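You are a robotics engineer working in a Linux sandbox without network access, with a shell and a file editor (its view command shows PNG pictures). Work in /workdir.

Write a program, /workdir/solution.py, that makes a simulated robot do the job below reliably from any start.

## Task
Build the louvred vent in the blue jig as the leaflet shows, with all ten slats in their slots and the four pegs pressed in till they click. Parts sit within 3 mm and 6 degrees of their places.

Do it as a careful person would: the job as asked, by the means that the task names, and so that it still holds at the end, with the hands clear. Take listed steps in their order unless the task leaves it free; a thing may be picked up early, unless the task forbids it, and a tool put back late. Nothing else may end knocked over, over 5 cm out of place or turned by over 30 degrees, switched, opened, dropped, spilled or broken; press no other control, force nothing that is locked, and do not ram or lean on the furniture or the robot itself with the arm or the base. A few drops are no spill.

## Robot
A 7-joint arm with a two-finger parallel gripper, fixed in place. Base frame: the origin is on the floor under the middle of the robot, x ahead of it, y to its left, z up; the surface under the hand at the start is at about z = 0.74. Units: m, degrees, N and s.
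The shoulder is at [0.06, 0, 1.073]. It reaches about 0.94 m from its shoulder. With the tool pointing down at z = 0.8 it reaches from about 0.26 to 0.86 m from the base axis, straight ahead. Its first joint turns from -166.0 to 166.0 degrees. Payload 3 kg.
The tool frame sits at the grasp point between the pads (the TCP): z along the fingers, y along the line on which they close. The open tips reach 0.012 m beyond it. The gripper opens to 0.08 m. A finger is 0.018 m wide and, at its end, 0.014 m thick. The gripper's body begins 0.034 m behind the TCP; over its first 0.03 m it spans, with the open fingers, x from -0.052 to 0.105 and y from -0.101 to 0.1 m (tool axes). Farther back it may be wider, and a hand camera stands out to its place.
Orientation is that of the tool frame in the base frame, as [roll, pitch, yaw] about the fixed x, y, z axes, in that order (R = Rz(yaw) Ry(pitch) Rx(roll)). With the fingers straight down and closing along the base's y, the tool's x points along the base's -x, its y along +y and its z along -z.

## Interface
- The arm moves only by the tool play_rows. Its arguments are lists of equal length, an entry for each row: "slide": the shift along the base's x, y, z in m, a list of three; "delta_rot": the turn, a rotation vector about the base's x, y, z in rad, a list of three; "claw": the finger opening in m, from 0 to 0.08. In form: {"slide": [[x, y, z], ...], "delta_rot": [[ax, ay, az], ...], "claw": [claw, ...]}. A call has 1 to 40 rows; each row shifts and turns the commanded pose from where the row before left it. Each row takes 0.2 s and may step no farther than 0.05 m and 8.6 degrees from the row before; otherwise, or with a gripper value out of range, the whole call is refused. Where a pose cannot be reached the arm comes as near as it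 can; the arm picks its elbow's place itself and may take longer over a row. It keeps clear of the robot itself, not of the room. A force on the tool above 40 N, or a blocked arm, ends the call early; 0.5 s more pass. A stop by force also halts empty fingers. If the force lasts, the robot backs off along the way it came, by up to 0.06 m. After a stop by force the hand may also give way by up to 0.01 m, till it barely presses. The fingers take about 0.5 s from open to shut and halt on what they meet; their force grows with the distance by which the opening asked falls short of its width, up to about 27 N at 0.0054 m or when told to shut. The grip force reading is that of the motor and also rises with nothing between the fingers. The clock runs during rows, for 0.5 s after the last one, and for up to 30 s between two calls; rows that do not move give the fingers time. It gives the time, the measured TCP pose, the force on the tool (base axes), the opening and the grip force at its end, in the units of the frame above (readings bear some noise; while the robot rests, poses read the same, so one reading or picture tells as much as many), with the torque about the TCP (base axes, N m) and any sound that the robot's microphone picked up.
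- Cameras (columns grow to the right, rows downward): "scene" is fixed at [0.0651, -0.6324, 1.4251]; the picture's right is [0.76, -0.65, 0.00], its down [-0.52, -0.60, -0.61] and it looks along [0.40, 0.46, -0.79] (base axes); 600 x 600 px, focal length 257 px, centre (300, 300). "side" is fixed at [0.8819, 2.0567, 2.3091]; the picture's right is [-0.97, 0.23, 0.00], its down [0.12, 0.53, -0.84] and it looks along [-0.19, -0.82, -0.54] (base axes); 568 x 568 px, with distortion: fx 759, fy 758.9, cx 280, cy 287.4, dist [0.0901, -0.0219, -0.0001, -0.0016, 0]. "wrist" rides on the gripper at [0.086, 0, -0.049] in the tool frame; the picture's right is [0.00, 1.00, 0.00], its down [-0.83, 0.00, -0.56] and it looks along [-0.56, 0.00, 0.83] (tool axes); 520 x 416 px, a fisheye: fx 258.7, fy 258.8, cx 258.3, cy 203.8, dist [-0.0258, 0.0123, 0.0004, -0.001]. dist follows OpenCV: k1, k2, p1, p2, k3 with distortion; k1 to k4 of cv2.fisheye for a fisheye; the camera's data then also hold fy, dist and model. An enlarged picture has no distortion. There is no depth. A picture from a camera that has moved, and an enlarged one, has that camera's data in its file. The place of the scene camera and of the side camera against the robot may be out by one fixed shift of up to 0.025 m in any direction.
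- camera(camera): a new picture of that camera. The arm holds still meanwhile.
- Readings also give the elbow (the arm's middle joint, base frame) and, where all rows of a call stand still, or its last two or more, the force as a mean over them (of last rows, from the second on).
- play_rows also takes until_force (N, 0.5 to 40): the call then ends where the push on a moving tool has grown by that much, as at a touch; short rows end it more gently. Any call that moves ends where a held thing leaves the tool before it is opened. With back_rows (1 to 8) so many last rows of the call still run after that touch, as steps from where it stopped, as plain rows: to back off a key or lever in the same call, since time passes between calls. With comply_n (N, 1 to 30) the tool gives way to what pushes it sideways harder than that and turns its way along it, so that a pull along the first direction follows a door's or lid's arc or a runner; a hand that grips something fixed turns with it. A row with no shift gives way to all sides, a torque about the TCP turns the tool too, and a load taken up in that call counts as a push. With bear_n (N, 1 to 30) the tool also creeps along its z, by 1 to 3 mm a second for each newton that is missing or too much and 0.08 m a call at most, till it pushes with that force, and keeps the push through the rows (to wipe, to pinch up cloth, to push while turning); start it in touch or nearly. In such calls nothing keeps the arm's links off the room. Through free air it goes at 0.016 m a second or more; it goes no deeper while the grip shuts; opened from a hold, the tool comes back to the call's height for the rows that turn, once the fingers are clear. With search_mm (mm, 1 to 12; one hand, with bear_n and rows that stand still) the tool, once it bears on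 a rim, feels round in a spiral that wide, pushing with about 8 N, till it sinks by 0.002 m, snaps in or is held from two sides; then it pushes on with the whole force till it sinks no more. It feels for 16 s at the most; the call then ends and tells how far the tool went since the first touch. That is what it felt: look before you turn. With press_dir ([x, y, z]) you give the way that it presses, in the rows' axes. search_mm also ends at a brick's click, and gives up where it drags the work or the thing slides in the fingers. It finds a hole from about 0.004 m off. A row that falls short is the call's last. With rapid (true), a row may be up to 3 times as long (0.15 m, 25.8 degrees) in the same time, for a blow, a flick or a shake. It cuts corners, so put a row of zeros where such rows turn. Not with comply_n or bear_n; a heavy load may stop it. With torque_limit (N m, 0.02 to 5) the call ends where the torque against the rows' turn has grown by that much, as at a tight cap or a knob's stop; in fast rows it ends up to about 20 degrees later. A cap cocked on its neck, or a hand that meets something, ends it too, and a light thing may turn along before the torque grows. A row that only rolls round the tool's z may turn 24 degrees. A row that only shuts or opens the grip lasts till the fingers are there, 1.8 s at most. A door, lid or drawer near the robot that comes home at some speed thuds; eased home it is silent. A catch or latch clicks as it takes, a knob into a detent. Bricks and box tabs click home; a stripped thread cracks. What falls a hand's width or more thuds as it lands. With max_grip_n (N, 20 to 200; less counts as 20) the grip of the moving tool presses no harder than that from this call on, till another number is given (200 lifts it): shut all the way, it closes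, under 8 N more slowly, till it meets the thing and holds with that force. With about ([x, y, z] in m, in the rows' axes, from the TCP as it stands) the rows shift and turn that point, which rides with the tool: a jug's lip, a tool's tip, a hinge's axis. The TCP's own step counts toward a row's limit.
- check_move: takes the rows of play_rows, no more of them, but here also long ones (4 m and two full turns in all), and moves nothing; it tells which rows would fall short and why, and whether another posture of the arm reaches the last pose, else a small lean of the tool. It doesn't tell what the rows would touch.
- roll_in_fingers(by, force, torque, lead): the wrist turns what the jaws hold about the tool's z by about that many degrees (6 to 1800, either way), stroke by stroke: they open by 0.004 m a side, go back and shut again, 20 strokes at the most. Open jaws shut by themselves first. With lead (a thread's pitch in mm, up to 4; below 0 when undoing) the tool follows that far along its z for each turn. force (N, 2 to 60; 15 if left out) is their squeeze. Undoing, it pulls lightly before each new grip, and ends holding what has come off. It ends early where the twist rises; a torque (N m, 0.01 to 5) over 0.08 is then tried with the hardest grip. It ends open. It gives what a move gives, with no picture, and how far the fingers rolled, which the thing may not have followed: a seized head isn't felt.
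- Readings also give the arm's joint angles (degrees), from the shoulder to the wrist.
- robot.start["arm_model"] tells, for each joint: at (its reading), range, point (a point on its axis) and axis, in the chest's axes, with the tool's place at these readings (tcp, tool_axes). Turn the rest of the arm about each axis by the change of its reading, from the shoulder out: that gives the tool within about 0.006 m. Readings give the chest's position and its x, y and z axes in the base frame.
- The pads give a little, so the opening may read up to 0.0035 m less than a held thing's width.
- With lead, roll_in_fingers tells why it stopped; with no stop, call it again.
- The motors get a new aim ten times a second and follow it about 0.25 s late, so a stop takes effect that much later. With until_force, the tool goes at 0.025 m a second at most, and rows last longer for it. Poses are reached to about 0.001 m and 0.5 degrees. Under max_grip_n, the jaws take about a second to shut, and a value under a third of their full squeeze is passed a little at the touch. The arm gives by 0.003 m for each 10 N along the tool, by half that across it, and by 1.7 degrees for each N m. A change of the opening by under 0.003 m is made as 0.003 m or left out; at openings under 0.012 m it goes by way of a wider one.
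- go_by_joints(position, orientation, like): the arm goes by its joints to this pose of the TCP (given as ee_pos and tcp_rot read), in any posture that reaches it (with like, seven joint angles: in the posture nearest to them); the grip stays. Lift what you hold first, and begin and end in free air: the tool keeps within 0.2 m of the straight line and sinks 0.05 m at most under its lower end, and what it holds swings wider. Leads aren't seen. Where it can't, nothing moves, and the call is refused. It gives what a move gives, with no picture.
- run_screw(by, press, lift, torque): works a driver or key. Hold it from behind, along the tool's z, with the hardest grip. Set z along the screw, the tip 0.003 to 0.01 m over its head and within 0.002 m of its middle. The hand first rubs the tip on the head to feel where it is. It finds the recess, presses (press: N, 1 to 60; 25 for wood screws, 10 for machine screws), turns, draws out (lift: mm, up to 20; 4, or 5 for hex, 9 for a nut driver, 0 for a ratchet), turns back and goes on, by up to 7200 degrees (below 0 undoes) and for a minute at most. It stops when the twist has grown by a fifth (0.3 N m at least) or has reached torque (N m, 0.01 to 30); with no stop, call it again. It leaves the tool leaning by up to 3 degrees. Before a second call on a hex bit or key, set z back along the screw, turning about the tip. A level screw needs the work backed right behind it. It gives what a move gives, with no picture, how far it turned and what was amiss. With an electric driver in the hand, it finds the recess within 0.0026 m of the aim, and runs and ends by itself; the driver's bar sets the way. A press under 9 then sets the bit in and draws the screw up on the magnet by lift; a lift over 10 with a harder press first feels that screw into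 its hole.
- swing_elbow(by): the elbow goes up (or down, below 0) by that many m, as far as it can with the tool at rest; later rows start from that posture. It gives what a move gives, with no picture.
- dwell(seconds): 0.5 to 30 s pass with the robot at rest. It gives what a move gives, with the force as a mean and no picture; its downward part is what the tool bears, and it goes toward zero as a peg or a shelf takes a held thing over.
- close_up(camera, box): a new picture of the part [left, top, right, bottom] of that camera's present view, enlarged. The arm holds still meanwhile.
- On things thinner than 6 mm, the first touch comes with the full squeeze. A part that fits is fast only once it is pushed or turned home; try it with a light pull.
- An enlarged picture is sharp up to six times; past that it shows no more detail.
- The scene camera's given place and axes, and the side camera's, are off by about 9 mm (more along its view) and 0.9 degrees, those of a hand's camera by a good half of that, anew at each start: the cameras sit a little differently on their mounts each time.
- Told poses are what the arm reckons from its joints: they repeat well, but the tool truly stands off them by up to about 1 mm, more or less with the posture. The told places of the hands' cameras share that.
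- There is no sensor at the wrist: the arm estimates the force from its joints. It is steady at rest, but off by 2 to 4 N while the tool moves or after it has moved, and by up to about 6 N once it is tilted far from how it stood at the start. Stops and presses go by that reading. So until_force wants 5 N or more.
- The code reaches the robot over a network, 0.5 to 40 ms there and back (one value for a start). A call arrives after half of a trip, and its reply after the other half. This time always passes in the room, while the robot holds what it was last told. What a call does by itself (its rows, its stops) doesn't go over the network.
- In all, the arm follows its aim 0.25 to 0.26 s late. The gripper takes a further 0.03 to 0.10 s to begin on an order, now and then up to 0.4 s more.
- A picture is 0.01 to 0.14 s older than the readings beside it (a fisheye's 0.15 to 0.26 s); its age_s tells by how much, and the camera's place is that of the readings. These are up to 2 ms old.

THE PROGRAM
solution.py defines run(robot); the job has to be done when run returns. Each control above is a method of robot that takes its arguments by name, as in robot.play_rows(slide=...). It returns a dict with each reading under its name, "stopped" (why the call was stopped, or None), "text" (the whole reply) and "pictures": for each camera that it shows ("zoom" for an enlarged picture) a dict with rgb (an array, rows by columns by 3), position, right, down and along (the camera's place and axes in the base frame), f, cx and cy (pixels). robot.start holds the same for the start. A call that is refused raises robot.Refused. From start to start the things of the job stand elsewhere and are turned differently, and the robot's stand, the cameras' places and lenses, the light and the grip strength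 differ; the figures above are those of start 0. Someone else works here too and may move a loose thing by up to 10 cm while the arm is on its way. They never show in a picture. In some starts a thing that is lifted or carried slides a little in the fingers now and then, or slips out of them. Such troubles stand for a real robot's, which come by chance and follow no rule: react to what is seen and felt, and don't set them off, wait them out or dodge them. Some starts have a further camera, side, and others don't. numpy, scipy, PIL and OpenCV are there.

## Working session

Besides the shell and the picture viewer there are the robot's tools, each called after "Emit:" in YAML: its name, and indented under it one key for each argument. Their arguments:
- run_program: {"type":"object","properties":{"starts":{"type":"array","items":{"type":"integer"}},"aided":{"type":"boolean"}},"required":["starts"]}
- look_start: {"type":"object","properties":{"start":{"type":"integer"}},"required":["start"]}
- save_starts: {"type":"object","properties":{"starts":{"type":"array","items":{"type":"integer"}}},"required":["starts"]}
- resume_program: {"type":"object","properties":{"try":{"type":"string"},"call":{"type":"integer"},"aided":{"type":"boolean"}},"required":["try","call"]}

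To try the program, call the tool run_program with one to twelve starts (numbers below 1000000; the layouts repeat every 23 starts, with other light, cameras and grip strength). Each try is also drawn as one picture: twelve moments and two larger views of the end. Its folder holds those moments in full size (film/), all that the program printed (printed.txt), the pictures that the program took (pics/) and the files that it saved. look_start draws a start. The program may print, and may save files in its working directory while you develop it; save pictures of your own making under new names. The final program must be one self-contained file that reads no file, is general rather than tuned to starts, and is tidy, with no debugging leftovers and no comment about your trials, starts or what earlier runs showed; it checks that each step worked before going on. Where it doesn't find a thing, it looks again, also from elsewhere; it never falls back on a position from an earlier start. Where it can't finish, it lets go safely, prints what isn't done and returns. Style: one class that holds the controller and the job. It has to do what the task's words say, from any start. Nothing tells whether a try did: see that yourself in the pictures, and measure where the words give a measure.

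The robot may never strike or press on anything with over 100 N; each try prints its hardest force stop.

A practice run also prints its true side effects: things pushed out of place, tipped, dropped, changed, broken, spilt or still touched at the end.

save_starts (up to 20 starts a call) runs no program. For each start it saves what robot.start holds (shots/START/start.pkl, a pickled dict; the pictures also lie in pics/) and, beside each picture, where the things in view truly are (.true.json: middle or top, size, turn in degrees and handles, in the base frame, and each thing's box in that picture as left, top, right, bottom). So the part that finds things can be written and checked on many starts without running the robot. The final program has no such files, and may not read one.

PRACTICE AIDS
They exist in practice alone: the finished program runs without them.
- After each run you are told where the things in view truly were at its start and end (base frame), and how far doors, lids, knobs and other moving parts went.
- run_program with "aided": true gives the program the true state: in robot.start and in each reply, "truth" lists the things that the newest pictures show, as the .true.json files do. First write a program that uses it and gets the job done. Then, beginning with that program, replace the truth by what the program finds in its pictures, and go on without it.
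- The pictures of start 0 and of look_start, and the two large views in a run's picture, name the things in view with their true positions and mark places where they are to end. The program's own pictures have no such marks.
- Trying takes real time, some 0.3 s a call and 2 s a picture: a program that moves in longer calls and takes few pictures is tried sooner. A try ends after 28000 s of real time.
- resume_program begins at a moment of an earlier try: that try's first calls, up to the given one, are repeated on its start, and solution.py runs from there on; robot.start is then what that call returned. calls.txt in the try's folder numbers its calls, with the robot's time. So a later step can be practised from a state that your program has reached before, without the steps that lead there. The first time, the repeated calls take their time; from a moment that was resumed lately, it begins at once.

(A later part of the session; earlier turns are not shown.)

Emit:
run_program:
  starts: [81,82,83,84,85,86]
  aided: true

```text
start 81: the program ran to its end; ended at 1804 s after 981 calls; force stops 0; side effects: none; picture: runs/054_start81/film.png
truly, at the start (base frame, m): near louvre stile middle [0.517, 0.216, 0.76], turned 177.0 degrees; dovetailed rail middle [0.539, 0.399, 0.76], turned -7.0 degrees; cover strip middle [0.316, -0.07, 0.746], turned -87.0 degrees; louvre slat middle [0.325, 0.41, 0.77], turned -180.0 degrees; louvre slat middle [0.355, 0.398, 0.77], turned -180.0 degrees; louvre slat middle [0.386, 0.385, 0.77], turned -180.0 degrees; louvre slat middle [0.417, 0.373, 0.77], turned -180.0 degrees; louvre slat middle [0.447, 0.361, 0.77], turned -180.0 degrees; far louvre stile middle [0.505, -0.317, 0.76], turned 0.0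 degrees; dovetailed rail middle [0.538, -0.461, 0.76], turned 12.0 degrees; cover strip middle [0.639, -0.083, 0.746], turned -87.0 degrees; louvre slat middle [0.319, -0.5, 0.77], turned -180.0 degrees; louvre slat middle [0.352, -0.498, 0.77], turned -180.0 degrees; louvre slat middle [0.385, -0.496, 0.77], turned -180.0 degrees; louvre slat middle [0.418, -0.495, 0.77], turned -180.0 degrees; louvre slat middle [0.451, -0.493, 0.77], turned -180.0 degrees
truly, at the end (base frame, m): near louvre stile middle [0.415, -0.06, 0.769], turned -90.0 degrees; dovetailed rail middle [0.495, 0.108, 0.769], turned -90.0 degrees; cover strip middle [0.575, -0.061, 0.795], turned -90.0 degrees; louvre slat middle [0.495, -0.186, 0.769], turned 90.0 degrees; louvre slat middle [0.495, -0.018, 0.769], turned 90.0 degrees; louvre slat middle [0.495, 0.01, 0.769], turned 90.0 degrees; louvre slat middle [0.495, 0.038, 0.769], turned 90.0 degrees; louvre slat middle [0.495, 0.066, 0.769], turned 90.0 degrees; far louvre stile middle [0.575, -0.06, 0.769], turned -90.0 degrees; dovetailed rail middle [0.495, -0.228, 0.769], turned -90.0 degrees; cover strip middle [0.415, -0.06, 0.795], turned 90.0 degrees; louvre slat middle [0.496, -0.158, 0.769], turned 90.0 degrees; louvre slat middle [0.495, -0.13, 0.769], turned 90.0 degrees; louvre slat middle [0.495, -0.102, 0.769], turned 90.0 degrees; louvre slat middle [0.495, -0.074, 0.769], turned 90.0 degrees; louvre slat middle [0.495, -0.046, 0.769], turned 90.0 degrees
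Setback: the peg slipped out of the fingers.
Setback: the peg had to be pushed out of a tight spot.
Setback: the peg had to be pushed out of a tight spot.
Setback: the peg had to be pushed out of a tight spot.
Setback: the peg had to be pushed out of a tight spot.
Setback: the peg had to be pushed out of a tight spot.
Stopped, because dev limit. Not done: peg 4.

start 82: the program ran to its end; ended at 1749 s after 958 calls; force stops 0; side effects: none; picture: runs/054_start82/film.png
truly, at the start (base frame, m): near louvre stile middle [0.508, 0.044, 0.76], turned 180.0 degrees; dovetailed rail middle [0.543, 0.179, 0.76], turned -7.0 degrees; cover strip middle [0.329, -0.216, 0.746], turned -86.0 degrees; louvre slat middle [0.341, 0.251, 0.77], turned 0.0 degrees; louvre slat middle [0.373, 0.242, 0.77], turned 0.0 degrees; louvre slat middle [0.405, 0.233, 0.77], turned 0.0 degrees; louvre slat middle [0.436, 0.224, 0.77], turned 0.0 degrees; louvre slat middle [0.468, 0.214, 0.77], turned 0.0 degrees; far louvre stile middle [0.701, -0.46, 0.76], turned 2.0 degrees; dovetailed rail middle [0.552, -0.654, 0.76], turned 3.0 degrees; cover strip middle [0.673, -0.199, 0.746], turned -92.0 degrees; louvre slat middle [0.349, -0.629, 0.77], turned 0.0 degrees; louvre slat middle [0.379, -0.642, 0.77], turned 0.0 degrees; louvre slat middle [0.41, -0.654, 0.77], turned 0.0 degrees; louvre slat middle [0.44, -0.667, 0.77], turned 0.0 degrees; louvre slat middle [0.471, -0.679, 0.77], turned 0.0 degrees
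truly, at the end (base frame, m): near louvre stile middle [0.415, -0.21, 0.769], turned -90.0 degrees; dovetailed rail middle [0.496, -0.042, 0.769], turned -90.0 degrees; cover strip middle [0.415, -0.21, 0.795], turned -90.0 degrees; louvre slat middle [0.495, -0.335, 0.769], turned 90.0 degrees; louvre slat middle [0.496, -0.167, 0.769], turned 90.0 degrees; louvre slat middle [0.496, -0.139, 0.769], turned 90.0 degrees; louvre slat middle [0.496, -0.111, 0.769], turned 90.0 degrees; louvre slat middle [0.495, -0.083, 0.769], turned 90.0 degrees; far louvre stile middle [0.575, -0.209, 0.769], turned -90.0 degrees; dovetailed rail middle [0.495, -0.378, 0.769], turned -90.0 degrees; cover strip middle [0.576, -0.209, 0.795], turned 90.0 degrees; louvre slat middle [0.495, -0.195, 0.769], turned 90.0 degrees; louvre slat middle [0.495, -0.223, 0.769], turned 90.0 degrees; louvre slat middle [0.495, -0.251, 0.769], turned 90.0 degrees; louvre slat middle [0.495, -0.279, 0.769], turned 90.0 degrees; louvre slat middle [0.495, -0.307, 0.769], turned 90.0 degrees
Setback: the peg slipped out of the fingers.
Setback: the peg had to be pushed out of a tight spot.
Setback: the peg had to be pushed out of a tight spot.
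Setback: the peg had to be pushed out of a tight spot.
Setback: the peg had to be pushed out of a tight spot.
Setback: the peg had to be pushed out of a tight spot.
Stopped, because dev limit. Not done: peg 4.

start 83: the program ran to its end; ended at 1853 s after 1020 calls; force stops 0; side effects: none; picture: runs/054_start83/film.png
truly, at the start (base frame, m): near louvre stile middle [0.52, 0.212, 0.76], turned 180.0 degrees; dovetailed rail middle [0.536, 0.388, 0.76], turned 8.0 degrees; cover strip middle [0.33, -0.02, 0.746], turned -91.0 degrees; louvre slat middle [0.308, 0.359, 0.77], turned 178.0 degrees; louvre slat middle [0.341, 0.357, 0.77], turned 178.0 degrees; louvre slat middle [0.374, 0.354, 0.77], turned 180.0 degrees; louvre slat middle [0.407, 0.352, 0.77], turned 178.0 degrees; louvre slat middle [0.439, 0.35, 0.77], turned 178.0 degrees; far louvre stile middle [0.505, -0.326, 0.76], turned 1.0 degrees; dovetailed rail middle [0.551, -0.497, 0.76], turned -3.0 degrees; cover strip middle [0.666, -0.083, 0.746], turned -88.0 degrees; louvre slat middle [0.314, -0.477, 0.77], turned -175.0 degrees; louvre slat middle [0.347, -0.474, 0.77], turned -175.0 degrees; louvre slat middle [0.38, -0.471, 0.77], turned -175.0 degrees; louvre slat middle [0.413, -0.468, 0.77], turned -175.0 degrees; louvre slat middle [0.445, -0.465, 0.77], turned -175.0 degrees
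truly, at the end (base frame, m): near louvre stile middle [0.415, -0.06, 0.769], turned -90.0 degrees; dovetailed rail middle [0.495, 0.108, 0.769], turned 90.0 degrees; cover strip middle [0.415, -0.06, 0.795], turned -90.0 degrees; louvre slat middle [0.494, -0.185, 0.769], turned 90.0 degrees; louvre slat middle [0.495, -0.017, 0.769], turned 90.0 degrees; louvre slat middle [0.495, 0.011, 0.769], turned 90.0 degrees; louvre slat middle [0.495, 0.039, 0.769], turned 90.0 degrees; louvre slat middle [0.495, 0.067, 0.769], turned 90.0 degrees; far louvre stile middle [0.575, -0.06, 0.769], turned -90.0 degrees; dovetailed rail middle [0.495, -0.228, 0.769], turned 90.0 degrees; cover strip middle [0.575, -0.06, 0.795], turned -90.0 degrees; louvre slat middle [0.494, -0.157, 0.769], turned 90.0 degrees; louvre slat middle [0.495, -0.129, 0.769], turned 90.0 degrees; louvre slat middle [0.494, -0.101, 0.769], turned 90.0 degrees; louvre slat middle [0.495, -0.073, 0.769], turned 90.0 degrees; louvre slat middle [0.495, -0.045, 0.769], turned 90.0 degrees
Setback: the peg slipped out of the fingers.
Setback: the peg slipped out of the fingers.
The vent is built.

start 84: the program ran to its end; ended at 660 s after 281 calls; force stops 0; side effects: none; picture: runs/054_start84/film.png
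truly, at the start (base frame, m): near louvre stile middle [0.331, 0.456, 0.76], turned -136.0 degrees; dovetailed rail middle [0.245, 0.579, 0.76], turned 45.0 degrees; cover strip middle [0.389, 0.128, 0.746], turned -45.0 degrees; louvre slat middle [0.129, 0.429, 0.77], turned -135.0 degrees; louvre slat middle [0.135, 0.462, 0.77], turned -135.0 degrees; louvre slat middle [0.14, 0.494, 0.77], turned -135.0 degrees; louvre slat middle [0.146, 0.527, 0.77], turned -135.0 degrees; louvre slat middle [0.152, 0.559, 0.77], turned -135.0 degrees; far louvre stile middle [0.709, 0.097, 0.76], turned 45.0 degrees; dovetailed rail middle [0.849, -0.006, 0.76], turned 50.0 degrees; cover strip middle [0.615, 0.407, 0.746], turned -47.0 degrees; louvre slat middle [0.67, -0.128, 0.77], turned -135.0 degrees; louvre slat middle [0.69, -0.102, 0.77], turned -135.0 degrees; louvre slat middle [0.71, -0.075, 0.77], turned -135.0 degrees; louvre slat middle [0.73, -0.049, 0.77], turned -135.0 degrees; louvre slat middle [0.75, -0.023, 0.77], turned -135.0 degrees
truly, at the end (base frame, m): near louvre stile middle [0.331, 0.456, 0.76], turned -136.0 degrees; dovetailed rail middle [0.245, 0.579, 0.76], turned 45.0 degrees; cover strip middle [0.389, 0.128, 0.746], turned -45.0 degrees; louvre slat middle [0.129, 0.429, 0.77], turned -135.0 degrees; louvre slat middle [0.135, 0.462, 0.77], turned -135.0 degrees; louvre slat middle [0.14, 0.494, 0.77], turned -135.0 degrees; louvre slat middle [0.146, 0.527, 0.77], turned -135.0 degrees; louvre slat middle [0.152, 0.559, 0.77], turned -135.0 degrees; far louvre stile middle [0.709, 0.097, 0.76], turned 45.0 degrees; dovetailed rail middle [0.849, -0.006, 0.76], turned 50.0 degrees; cover strip middle [0.615, 0.407, 0.746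], turned -47.0 degrees; louvre slat middle [0.67, -0.128, 0.77], turned -135.0 degrees; louvre slat middle [0.69, -0.102, 0.77], turned -135.0 degrees; louvre slat middle [0.71, -0.075, 0.77], turned -135.0 degrees; louvre slat middle [0.73, -0.049, 0.77], turned -135.0 degrees; louvre slat middle [0.75, -0.023, 0.77], turned -135.0 degrees
Setback: the peg is no longer where it was.
Setback: the peg is no longer where it was.
Setback: the peg is no longer where it was.
Setback: the peg is no longer where it was.
Setback: the peg is no longer where it was.
Stopped, because dev limit. Not done: far stile, near stile, left rail, right rail, slat 1, slat 2, slat 3, slat 4, slat 5, slat 6, slat 7, slat 8, slat 9, slat 10, near cover strip, far cover strip, peg 1, peg 2, peg 3, peg 4.

start 85: the program ran to its end; ended at 1974 s after 1075 calls; force stops 0; side effects: none; picture: runs/054_start85/film.png
truly, at the start (base frame, m): near louvre stile middle [0.47, 0.062, 0.76], turned 180.0 degrees; dovetailed rail middle [0.499, 0.226, 0.76], turned -4.0 degrees; cover strip middle [0.285, -0.211, 0.746], turned -91.0 degrees; louvre slat middle [0.293, 0.174, 0.77], turned 178.0 degrees; louvre slat middle [0.326, 0.172, 0.77], turned 178.0 degrees; louvre slat middle [0.359, 0.171, 0.77], turned 180.0 degrees; louvre slat middle [0.392, 0.169, 0.77], turned 177.0 degrees; louvre slat middle [0.425, 0.168, 0.77], turned 178.0 degrees; far louvre stile middle [0.47, -0.482, 0.76], turned 0.0 degrees; dovetailed rail middle [0.508, -0.659, 0.76], turned 0.0 degrees; cover strip middle [0.618, -0.202, 0.746], turned -78.0 degrees; louvre slat middle [0.277, -0.628, 0.77], turned 180.0 degrees; louvre slat middle [0.31, -0.627, 0.77], turned 180.0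 degrees; louvre slat middle [0.343, -0.625, 0.77], turned 180.0 degrees; louvre slat middle [0.376, -0.624, 0.77], turned 180.0 degrees; louvre slat middle [0.409, -0.622, 0.77], turned 180.0 degrees
truly, at the end (base frame, m): near louvre stile middle [0.365, -0.209, 0.769], turned -90.0 degrees; dovetailed rail middle [0.444, -0.042, 0.769], turned 90.0 degrees; cover strip middle [0.365, -0.21, 0.795], turned -90.0 degrees; louvre slat middle [0.445, -0.335, 0.769], turned 90.0 degrees; louvre slat middle [0.445, -0.167, 0.769], turned 90.0 degrees; louvre slat middle [0.445, -0.139, 0.769], turned 90.0 degrees; louvre slat middle [0.444, -0.111, 0.769], turned 90.0 degrees; louvre slat middle [0.444, -0.083, 0.769], turned 90.0 degrees; far louvre stile middle [0.525, -0.209, 0.769], turned -90.0 degrees; dovetailed rail middle [0.445, -0.377, 0.769], turned -90.0 degrees; cover strip middle [0.525, -0.21, 0.795], turned -90.0 degrees; louvre slat middle [0.444, -0.307, 0.769], turned 90.0 degrees; louvre slat middle [0.444, -0.279, 0.769], turned 90.0 degrees; louvre slat middle [0.445, -0.251, 0.769], turned 90.0 degrees; louvre slat middle [0.445, -0.223, 0.769], turned 90.0 degrees; louvre slat middle [0.444, -0.195, 0.769], turned 90.0 degrees
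Setback: the strip does not lie in its place.
Setback: the peg slipped out of the fingers.
Setback: the peg had to be pushed out of a tight spot.
Setback: the peg had to be pushed out of a tight spot.
Setback: the peg had to be pushed out of a tight spot.
Setback: the peg had to be pushed out of a tight spot.
Setback: the peg had to be pushed out of a tight spot.
Stopped, because dev limit. Not done: peg 4.

start 86: the program ran to its end; ended at 1988 s after 1076 calls; force stops 0; side effects: none; picture: runs/054_start86/film.png
truly, at the start (base frame, m): near louvre stile middle [0.447, 0.196, 0.76], turned 178.0 degrees; dovetailed rail middle [0.472, 0.41, 0.76], turned -1.0 degrees; cover strip middle [0.247, -0.086, 0.746], turned -89.0 degrees; louvre slat middle [0.284, 0.329, 0.77], turned 179.0 degrees; louvre slat middle [0.317, 0.329, 0.77], turned 180.0 degrees; louvre slat middle [0.35, 0.329, 0.77], turned -180.0 degrees; louvre slat middle [0.383, 0.328, 0.77], turned 179.0 degrees; louvre slat middle [0.416, 0.328, 0.77], turned 180.0 degrees; far louvre stile middle [0.502, -0.299, 0.76], turned 2.0 degrees; dovetailed rail middle [0.51, -0.506, 0.76], turned 1.0 degrees; cover strip middle [0.636, -0.04, 0.746], turned -82.0 degrees; louvre slat middle [0.265, -0.45, 0.77], turned -180.0 degrees; louvre slat middle [0.298, -0.452, 0.77], turned -180.0 degrees; louvre slat middle [0.331, -0.453, 0.77], turned -180.0 degrees; louvre slat middle [0.364, -0.455, 0.77], turned -180.0 degrees; louvre slat middle [0.397, -0.457, 0.77], turned -180.0 degrees
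truly, at the end (base frame, m): near louvre stile middle [0.365, -0.059, 0.769], turned -90.0 degrees; dovetailed rail middle [0.445, 0.109, 0.769], turned 90.0 degrees; cover strip middle [0.525, -0.06, 0.795], turned -90.0 degrees; louvre slat middle [0.445, -0.185, 0.769], turned 90.0 degrees; louvre slat middle [0.444, -0.017, 0.769], turned 90.0 degrees; louvre slat middle [0.444, 0.011, 0.769], turned 90.0 degrees; louvre slat middle [0.444, 0.039, 0.769], turned 90.0 degrees; louvre slat middle [0.445, 0.067, 0.769], turned 90.0 degrees; far louvre stile middle [0.525, -0.059, 0.769], turned -90.0 degrees; dovetailed rail middle [0.445, -0.227, 0.769], turned 90.0 degrees; cover strip middle [0.365, -0.059, 0.795], turned -90.0 degrees; louvre slat middle [0.445, -0.157, 0.769], turned 90.0 degrees; louvre slat middle [0.444, -0.129, 0.769], turned 90.0 degrees; louvre slat middle [0.444, -0.101, 0.769], turned 90.0 degrees; louvre slat middle [0.445, -0.073, 0.769], turned 90.0 degrees; louvre slat middle [0.445, -0.045, 0.769], turned 90.0 degrees
Setback: the far stile slipped out of the fingers.
Setback: the peg slipped out of the fingers.
Setback: the peg had to be pushed out of a tight spot.
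Setback: the peg had to be pushed out of a tight spot.
Setback: the peg had to be pushed out of a tight spot.
Setback: the peg had to be pushed out of a tight spot.
Setback: the peg had to be pushed out of a tight spot.
Stopped, because dev limit. Not done: peg 4.
```

```bash
cd /workdir; for r in runs/054_*; do echo == $r; sed -n '/DROP/,$p' $r/notes.txt | grep -a -e DROP -e SETB -e inspect -e shove -e "move aside" -e "limit at" | grep -v "slipped" | sed 's/ from .*//' | cut -c1-130; done
```

```text
== runs/054_start81
[696] DROP (3.31 49.55)
[729] inspect peg 162 0.83 (20.47 46.24 38.17 -45.91 24.77 -114.29) 0
[731] move aside peg (20.47 46.24 38.17 -0.4 43.36 1.08) None
[774] move aside peg (20.47 46.24 38.17 -0.4 43.36 1.08) None
[811] move aside peg (20.47 46.24 38.17 -0.4 43.36 1.08) None
[811] shove (20.47 46.24 38.17 -0.4 43.36 1.08) (53.46 46.34 61.24 0 40 -0) (22.46 46.34 61.24 0 40 -0)
[819] SETBACK the peg had to be pushed out of a tight spot
[850] inspect peg 182 0.83 (20.1 47.28 38.67 0.35 43.42 1.39) 0
[850] move aside peg (20.1 47.28 38.67 -0.09 43.42 0.3) None
[850] shove (20.1 47.28 38.67 -0.09 43.42 0.3) (53.1 47.31 61.73 0 40 -0) (22.1 47.31 61.73 0 40 -0)
[861] SETBACK the peg had to be pushed out of a tight spot
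[890] inspect peg 195 0.83 (19.53 47.59 39.08 0.02 42.66 0.42) 0
[890] move aside peg (19.53 47.59 39.08 -0.06 42.66 0.23) None
[890] shove (19.53 47.59 39.08 -0.06 42.66 0.23) (-1.72 49.79 62.2 -31.3 31.3 85.99) (29.28 49.79 62.2 -31.3 31.3 85.99)
[899] SETBACK the peg had to be pushed out of a tight spot
[929] inspect peg 208 0.81 (21.04 47.52 38.79 -0.39 43.49 -0.2) 0
[929] move aside peg (21.04 47.52 38.79 -0.14 43.49 0.43) None
[929] shove (21.04 47.52 38.79 -0.14 43.49 0.43) (-0.14 49.74 61.85 -31.3 31.3 85.99) (30.86 49.74 61.85 -31.3 31.3 85.99)
[940] SETBACK the peg had to be pushed out of a tight spot
[970] inspect peg 221 0.86 (21.18 47.46 38.3 0.43 43.53 1.9) 0
[970] move aside peg (21.18 47.46 38.3 -0.15 43.53 0.45) None
[970] shove (21.18 47.46 38.3 -0.15 43.53 0.45) (54.19 47.49 61.35 0 40 -0) (23.19 47.49 61.35 0 40 -0)
[978] SETBACK the peg had to be pushed out of a tight spot
== runs/054_start82
[671] DROP (3.31 49.55)
[704] inspect peg 158 0.7 (9.71 47.17 17.15 -129.75 -65.33 52.36) 0
[706] move aside peg (9.71 47.17 17.15 -162.3 10.08 70.4) None
[746] move aside peg (9.71 47.17 17.15 -162.3 10.08 70.4) None
[786] move aside peg (9.71 47.17 17.15 -162.3 10.08 70.4) None
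[786] shove (9.71 47.17 17.15 -162.3 10.08 70.4) (58.18 44.65 50.26 0 40 -0) (27.18 44.65 50.26 0 40 -0)
[794] SETBACK the peg had to be pushed out of a tight spot
[824] inspect peg 178 0.85 (41.49 44.78 41.42 100.97 28.96 115.71) 0
[824] move aside peg (41.49 44.78 41.42 -0.14 82.26 0.12) None
[824] shove (41.49 44.78 41.42 -0.14 82.26 0.12) (76.61 44.8 60.34 0 40 -0) (45.61 44.8 60.34 0 40 -0)
[835] SETBACK the peg had to be pushed out of a tight spot
[865] inspect peg 191 0.83 (41.32 44.66 41.41 -3.97 81.52 -4.16) 0
[865] move aside peg (41.32 44.66 41.41 -0.21 81.59 0.2) None
[865] shove (41.32 44.66 41.41 -0.21 81.59 0.2) (76.43 44.69 60.41 0 40 -0) (45.43 44.69 60.41 0 40 -0)
[876] SETBACK the peg had to be pushed out of a tight spot
[907] inspect peg 204 0.83 (41.26 45.06 41.41 0.18 81.59 -0.24) 0
[907] move aside peg (41.26 45.06 41.41 0.18 81.59 -0.24) None
[907] shove (41.26 45.06 41.41 0.18 81.59 -0.24) (76.37 45.03 60.41 0 40 -0) (45.37 45.03 60.41 0 40 -0)
[915] SETBACK the peg had to be pushed out of a tight spot
[944] inspect peg 217 0.86 (41.35 45.22 41.2 -1.07 82.09 -1) 0
[944] move aside peg (41.35 45.22 41.2 -0.11 82.1 0.09) None
[944] shove (41.35 45.22 41.2 -0.11 82.1 0.09) (76.47 45.23 60.14 0 40 -0) (45.47 45.23 60.14 0 40 -0)
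[955] SETBACK the peg had to be pushed out of a tight spot
== runs/054_start83
[771] DROP (3.31 49.55)
[804] inspect peg 179 0.39 (-0.74 50.93 30.06 -119.24 -49.79 5.02) 0
[810] inspect peg 182 0.9 (31.18 14.89 36.42 -64.01 112.44 -86.62) 0
[812] move aside peg (31.18 14.89 36.42 36.93 103.83 -26.56) (31.83 209.99 -0.85 -15.24 83 16.92)
[923] DROP (-52.69 -8.43)
[955] inspect peg 208 0.87 (-42.41 -7.15 36.37 79.21 -93.61 -83.96) 0
[955] move aside peg (-42.41 -7.15 36.37 -130.05 26.87 99.46) (78.85 196.96 -0.85 -89.46 44.92 99.36)
== runs/054_start84
== runs/054_start85
[780] DROP (3.31 49.55)
[813] inspect peg 187 0.54 (-4.41 46.33 21.78 -121.74 -71.36 63.74) 0
[819] inspect peg 190 0.85 (43.45 49.28 42.04 11.86 80.97 21.65) 0
[821] move aside peg (43.45 49.28 42.04 -3.37 81.17 3.97) None
[862] move aside peg (43.45 49.28 42.04 -3.37 81.17 3.97) None
[903] move aside peg (43.45 49.28 42.04 -3.37 81.17 3.97) None
[903] shove (43.45 49.28 42.04 -3.37 81.17 3.97) (76.34 52.05 61.09 -31.3 31.3 85.99) (45.34 52.05 61.09 -31.3 31.3 85.99)
[913] SETBACK the peg had to be pushed out of a tight spot
[942] inspect peg 210 0.78 (40.89 48.86 41.52 -3.87 81.61 3.4) 0
[942] move aside peg (40.89 48.86 41.52 -3.39 81.64 3.96) None
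[942] shove (40.89 48.86 41.52 -3.39 81.64 3.96) (73.79 51.62 60.51 -31.3 31.3 85.99) (42.79 51.62 60.51 -31.3 31.3 85.99)
[953] SETBACK the peg had to be pushed out of a tight spot
[983] inspect peg 223 0.81 (41.07 49.06 41.54 -5.48 81.72 2.76) 0
[983] move aside peg (41.07 49.06 41.54 -3.92 81.83 4.56) None
[983] shove (41.07 49.06 41.54 -3.92 81.83 4.56) (73.97 51.91 60.5 -31.3 31.3 85.99) (42.97 51.91 60.5 -31.3 31.3 85.99)
[993] SETBACK the peg had to be pushed out of a tight spot
[1022] inspect peg 236 0.8 (40.77 48.78 41.64 -5.35 81.49 2.4) 0
[1022] move aside peg (40.77 48.78 41.64 -3.69 81.6 4.31) None
[1022] shove (40.77 48.78 41.64 -3.69 81.6 4.31) (73.67 51.59 60.63 -31.3 31.3 85.99) (42.67 51.59 60.63 -31.3 31.3 85.99)
[1033] SETBACK the peg had to be pushed out of a tight spot
[1061] inspect peg 249 0.73 (40.89 49.35 41.92 -1.26 81.83 8.21) 0
[1061] move aside peg (40.89 49.35 41.92 -4.17 81.68 4.85) None
[1061] shove (40.89 49.35 41.92 -4.17 81.68 4.85) (73.78 52.24 60.9 -31.3 31.3 85.99) (42.78 52.24 60.9 -31.3 31.3 85.99)
[1072] SETBACK the peg had to be pushed out of a tight spot
== runs/054_start86
[784] DROP (3.31 49.55)
[819] inspect peg 189 0.49 (5.59 52.22 25.17 -122.42 -63.53 61.28) 0
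[825] inspect peg 192 0.82 (43.46 50.61 41.94 -23.49 78.68 -24.41) 0
[827] move aside peg (43.46 50.61 41.94 -1.3 81.33 1.5) None
[867] move aside peg (43.46 50.61 41.94 -1.3 81.33 1.5) None
[904] move aside peg (43.46 50.61 41.94 -1.3 81.33 1.5) None
[904] shove (43.46 50.61 41.94 -1.3 81.33 1.5) (76.38 53.02 60.97 -31.3 31.3 85.99) (45.38 53.02 60.97 -31.3 31.3 85.99)
[913] SETBACK the peg had to be pushed out of a tight spot
[943] inspect peg 212 0.84 (40.97 49.42 41.94 -0.61 81.33 0.69) 0
[943] move aside peg (40.97 49.42 41.94 -0.61 81.33 0.69) None
[943] shove (40.97 49.42 41.94 -0.61 81.33 0.69) (73.89 51.71 60.97 -31.3 31.3 85.99) (42.89 51.71 60.97 -31.3 31.3 85.99)
[953] SETBACK the peg had to be pushed out of a tight spot
[982] inspect peg 225 0.88 (41.02 50.52 42.13 -56.36 65.95 -63.07) 0
[982] move aside peg (41.02 50.52 42.13 -1.36 81.27 1.57) None
[982] shove (41.02 50.52 42.13 -1.36 81.27 1.57) (73.93 52.94 61.17 -31.3 31.3 85.99) (42.93 52.94 61.17 -31.3 31.3 85.99)
[992] SETBACK the peg had to be pushed out of a tight spot
[1022] inspect peg 238 0.84 (41.16 50.83 42.13 -1.91 81.26 2.21) 0
[1022] move aside peg (41.16 50.83 42.13 -1.91 81.26 2.21) None
[1022] shove (41.16 50.83 42.13 -1.91 81.26 2.21) (74.07 53.34 61.17 -31.3 31.3 85.99) (43.07 53.34 61.17 -31.3 31.3 85.99)
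[1033] SETBACK the peg had to be pushed out of a tight spot
[1062] inspect peg 251 0.86 (40.95 51.57 41.63 -32.86 76.2 -32.6) 0
[1062] move aside peg (40.95 51.57 41.63 -2.51 81.55 2.89) None
[1062] shove (40.95 51.57 41.63 -2.51 81.55 2.89) (73.86 54.18 60.63 -31.3 31.3 85.99) (42.86 54.18 60.63 -31.3 31.3 85.99)
[1073] SETBACK the peg had to be pushed out of a tight spot
```

```bash
cd /workdir; ls runs | tail -8; cat runs/054_start84/notes.txt | cut -c1-220 | head -80; cat runs/054_start84/printed.txt | head -20
```

```text
052_start74
053_start72
054_start81
054_start82
054_start83
054_start84
054_start85
054_start86
[12]    drift (61 24 29 86 -10 89 7) (85 21 0 86 0 88 0)
[13] posture 0 (61.1 23.7 29 85.5 -9.9 88.7 6.8) (84.58 21.37 0 85.91 0 87.73 0.01)
[23]    drift (23 38 -27 76 19 56 -10) (4 35 -0 76 0 54 0)
[24] posture 0 (23.3 37.5 -26.6 75.7 19.3 55.8 -9.5) (4.21 34.7 -0 76.21 0 54.09 0.01)
[50] found near stile (0.62 0.48 0.28)
[50] found far stile (0.63 0.32)
[50] found strip (0.83 0.65)
[50] found rail (0.86 0.8)
[50] found slat (0.72 0.71 0.64 0.63 0.62 0.62 0.61 0.6 0.58 0.58)
[50] found block (0.71 0.67)
[50] found peg (0.56 0.52 0.38 0.35)
[50] 25
[51] CHECKPOINT prepared 51 t 120.7
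[51] move aside peg (202.29 250.18 -0.85 29.26 80.3 -32.49) (184.97 240.18 -0.85 29.26 80.3 -32.49)
[54] pick peg 24 share 0.75 0.75 (0.02 0.03 0.16 -0.57 0 0.06) 72 (-9.37 -0.88 -13.02 71.93 -53.58 -61.43)
[63]   grip 58.3 (0.52 0.44 0.57 -0.35 0.19 0.09) [0.1, 0.1, 1.9]
[68]   in hand 26 (0 -0 0) 0.72 0.72
[71]   down (0, 0) -0.1 (-0.04 -0.04) [1.0, -0.3, 1.4] [0.0, 0.29, 0.24]
[76]   relocated 27 0.93 (0.01 0.05 -0.25 -0.18 0 0.02)
[76] move aside peg (-340.91 198.31 -0.85 -105.14 26.2 116.77) (-314.56 192.23 -0.85 -1.48 83.99 1.64)
[78] pick peg 28 share 0.96 0.96 (0.03 0.19 0.29 -0.54 -0 0.06) 20 (-9.45 0 -11.01 0 -84 0)
[86]   grip 6.3 (-0.25 0.23 -0.11 -0.01 0.22 -0.07) [0.2, 0.9, 1.7]
[91]   in hand 30 (0 -0 0) 0.85 0.85
[94]   down (0, 0) -0.1 (-0.12 -0.12) [-1.0, -0.8, 4.4] [-0.19, -0.12, 0.19]
[99]   relocated 31 0.84 (0.11 2.07 -0.16 -1.81 0 0.19)
[99] move aside peg (-393.42 91.32 -0.85 -118.23 4.52 131.3) (-498.34 112.67 -0.85 106.52 24.22 -118.31)
[102] pick peg 32 share 0.0 0.0 (0 0 0 0 0 0) 72 (-6.46 0 -13.32 -64.84 -64.84 72.01)
[102] SETBACK the peg is no longer where it was
[103] CHECKPOINT setback 103 t 211.5
[106]    drift (11 42 -31 61 20 88 -8) (-8 38 -0 61 0 86 0)
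[107] posture 0 (10.6 41.6 -31.3 60.6 19.7 87.8 -7.9) (-8.07 38.27 -0 60.53 0.04 86.2 0.39)
[113]    drift (29 -0 32 115 0 80 0) (61 -0 0 115 0 80 0)
[114] posture 0 (28.9 -0.1 32 115.4 0.2 79.8 0.4) (60.99 -0.12 0 115.3 0.14 79.83 0.49)
[116]    drift (52 25 41 87 -14 88 10) (85 20 0 88 0 87 0)
[117] posture 0 (51.6 25.3 41.1 87.4 -14.5 88.4 10.2) (84.73 20.22 0 87.82 0.12 86.96 0.42)
[127]    drift (23 39 -27 72 20 58 -9) (5 36 -0 73 -0 56 0)
[128] posture 0 (22.9 39.1 -26.6 72.4 19.9 57.5 -9.2) (4.61 36.33 -0.01 73.08 -0.12 55.59 0.45)
[130]    drift (35 38 38 105 -32 47 -90) (69 31 -0 107 0 42 -110)
[131] posture 0 (34.6 38.3 38.3 105.3 -31.7 47.3 -89.8) (69.31 30.89 -0 106.64 0 42.48 -109.51)
[135]    drift (101 39 -37 103 30 48 91) (75 33 -8 104 6 44 105)
[136] inspect peg 43 0.84 (-393.21 91.54 -0.71 -118.55 4.24 130.88) 0 from (-393.42 91.32 -0.85 -118.23 4.52 131.3)
[136] move aside peg (216.82 128.44 0.54 -29.82 96.43 25.09) (89.26 240.84 -0.85 18.79 82.48 -20.86)
[136] posture 0 (100.7 39 -36.6 102.8 30.5 48.1 90.7) (75.05 32.56 -7.62 104.14 5.93 43.69 105.49)
[139]    drift (-3 54 26 81 -26 52 -140) (17 50 0 82 0 49 -153)
[140] pick peg 46 share 0.94 0.94 (0.23 -0.44 -1.32 0.48 0 0.08) 24 (-7.47 0 6.9 -136.87 -0 116.9)
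[147]   grip 14.8 (0.11 -0.23 -0.1 0.1 -0.03 -0.07) [-0.6, 0.1, 2.2]
[152]   in hand 48 (-0.8 -0 0) 0.73 0.68
[156]   down (0, 0) -0.95 (-0.94 -0.94) [-0.7, -0.9, 4.4] [-0.04, 0.18, 0.36]
[160]    drift (5 46 24 101 -52 16 -144) (30 42 0 105 0 8 -181)
[161]   relocated 49 0.8 (0.15 0.29 0.83 0.12 -0 -0.01)
[161] move aside peg (-393.2 91.54 -0.96 -118.28 4.47 131.34) (-498.1 112.89 -0.85 106.49 24.28 -118.26)
[161] posture 0 (4.6 46.5 24.2 101.1 -51.9 15.5 -144.3) (29.9 42.18 0.2 105.29 0.43 7.53 -180.86)
[164] pick peg 50 share 0.0 0.0 (0 0 0 0 0 0) 72 (-6.46 0 -13.32 -64.84 -64.84 72.01)
[164] SETBACK the peg is no longer where it was
[165] CHECKPOINT setback 165 t 343.8
[168]    drift (29 29 -47 89 23 66 -13) (-8 22 -0 90 -0 63 0)
[169] posture 0 (29.2 29.1 -46.9 89.2 23.4 66.4 -12.9) (-8.32 21.92 -0 89.98 -0.04 63.1 0.45)
[175]    drift (28 1 31 114 -0 80 1) (58 1 0 114 0 80 0)
[176] posture 0 (27.6 0.9 30.8 114.2 -0.1 80.2 0.6) (58.28 0.7 0 114.29 0.14 80.01 0.49)
[178]    drift (49 24 40 89 -13 88 10) (83 19 0 89 0 87 0)
[179] posture 0 (49.4 24.2 40.5 88.6 -13.4 88.1 9.7) (82.53 19.33 0 89.14 0.12 86.54 0.42)
[189]    drift (20 44 -26 64 20 61 -8) (4 42 -0 64 -0 59 0)
[190] still there? near stile 0.6 1.94
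[190] posture 0 (19.8 44.2 -25.5 63.7 20.4 60.7 -8.5) (4.08 41.75 -0.01 64.02 -0.11 59.23 0.43)
[192]    drift (34 38 38 105 -31 48 -90) (69 31 -0 107 0 42 -110)
[193] posture 0 (34.5 38.3 38.2 105.2 -31.1 47.5 -90.2) (69.29 30.92 -0 106.61 0 42.48 -109.51)
[197]    drift (101 40 -37 102 31 49 90) (75 33 -8 104 6 44 105)
[198] inspect peg 61 0.84 (-393.12 91.39 -0.67 -119.12 6.4 132.17) 0 from (-393.2 91.54 -0.96 -118.28 4.47 131.34)
[198] move aside peg (-393.12 91.39 -0.96 -118.24 4.55 131.29) (-498.03 112.74 -0.85 106.53 24.21 -118.32)
[198] posture 0 (101 39.5 -37 102.4 30.6 48.8 90.4) (75.02 32.59 -7.62 104.11 5.94 43.69 105.49)
[202]    drift (36 46 36 102 -37 44 -130) (69 38 -0 104 0 38 -152)
[203] pick peg 64 share 0.0 0.0 (0 0 0 0 0 0) 72 (-6.46 0 -13.32 -64.84 -64.84 72.01)
[203] SETBACK the peg is no longer where it was
[204] CHECKPOINT setback 204 t 449.2
[205] posture 0 (33.6 41.8 38.9 103.1 -34.7 47.6 -131) (68.79 33.76 -0 104.73 0 41.51 -151.79)
[208]    drift (30 38 -54 77 29 84 -15) (-7 27 0 79 0 79 0)
[209] posture 0 (30 37.8 -53.6 77.3 28.8 84.4 -14.9) (-7.41 26.92 0 78.8 0.04 79.28 0.41)
[215]    drift (31 -2 35 117 1 80 -0) (67 -1 0 117 0 80 0)
[216] posture 0 (31.2 -1.5 35 116.6 0.8 79.7 -0.1) (66.56 -1.23 0 116.63 0.14 79.6 0.5)
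[230]    drift (44 34 27 106 -22 45 -96) (69 31 -0 107 0 42 -110)
Setback: the peg is no longer where it was.
Setback: the peg is no longer where it was.
Setback: the peg is no longer where it was.
Setback: the peg is no longer where it was.
Setback: the peg is no longer where it was.
Stopped, because dev limit. Not done: far stile, near stile, left rail, right rail, slat 1, slat 2, slat 3, slat 4, slat 5, slat 6, slat 7, slat 8, slat 9, slat 10, near cover strip, far cover strip, peg 1, peg 2, peg 3, peg 4.
```

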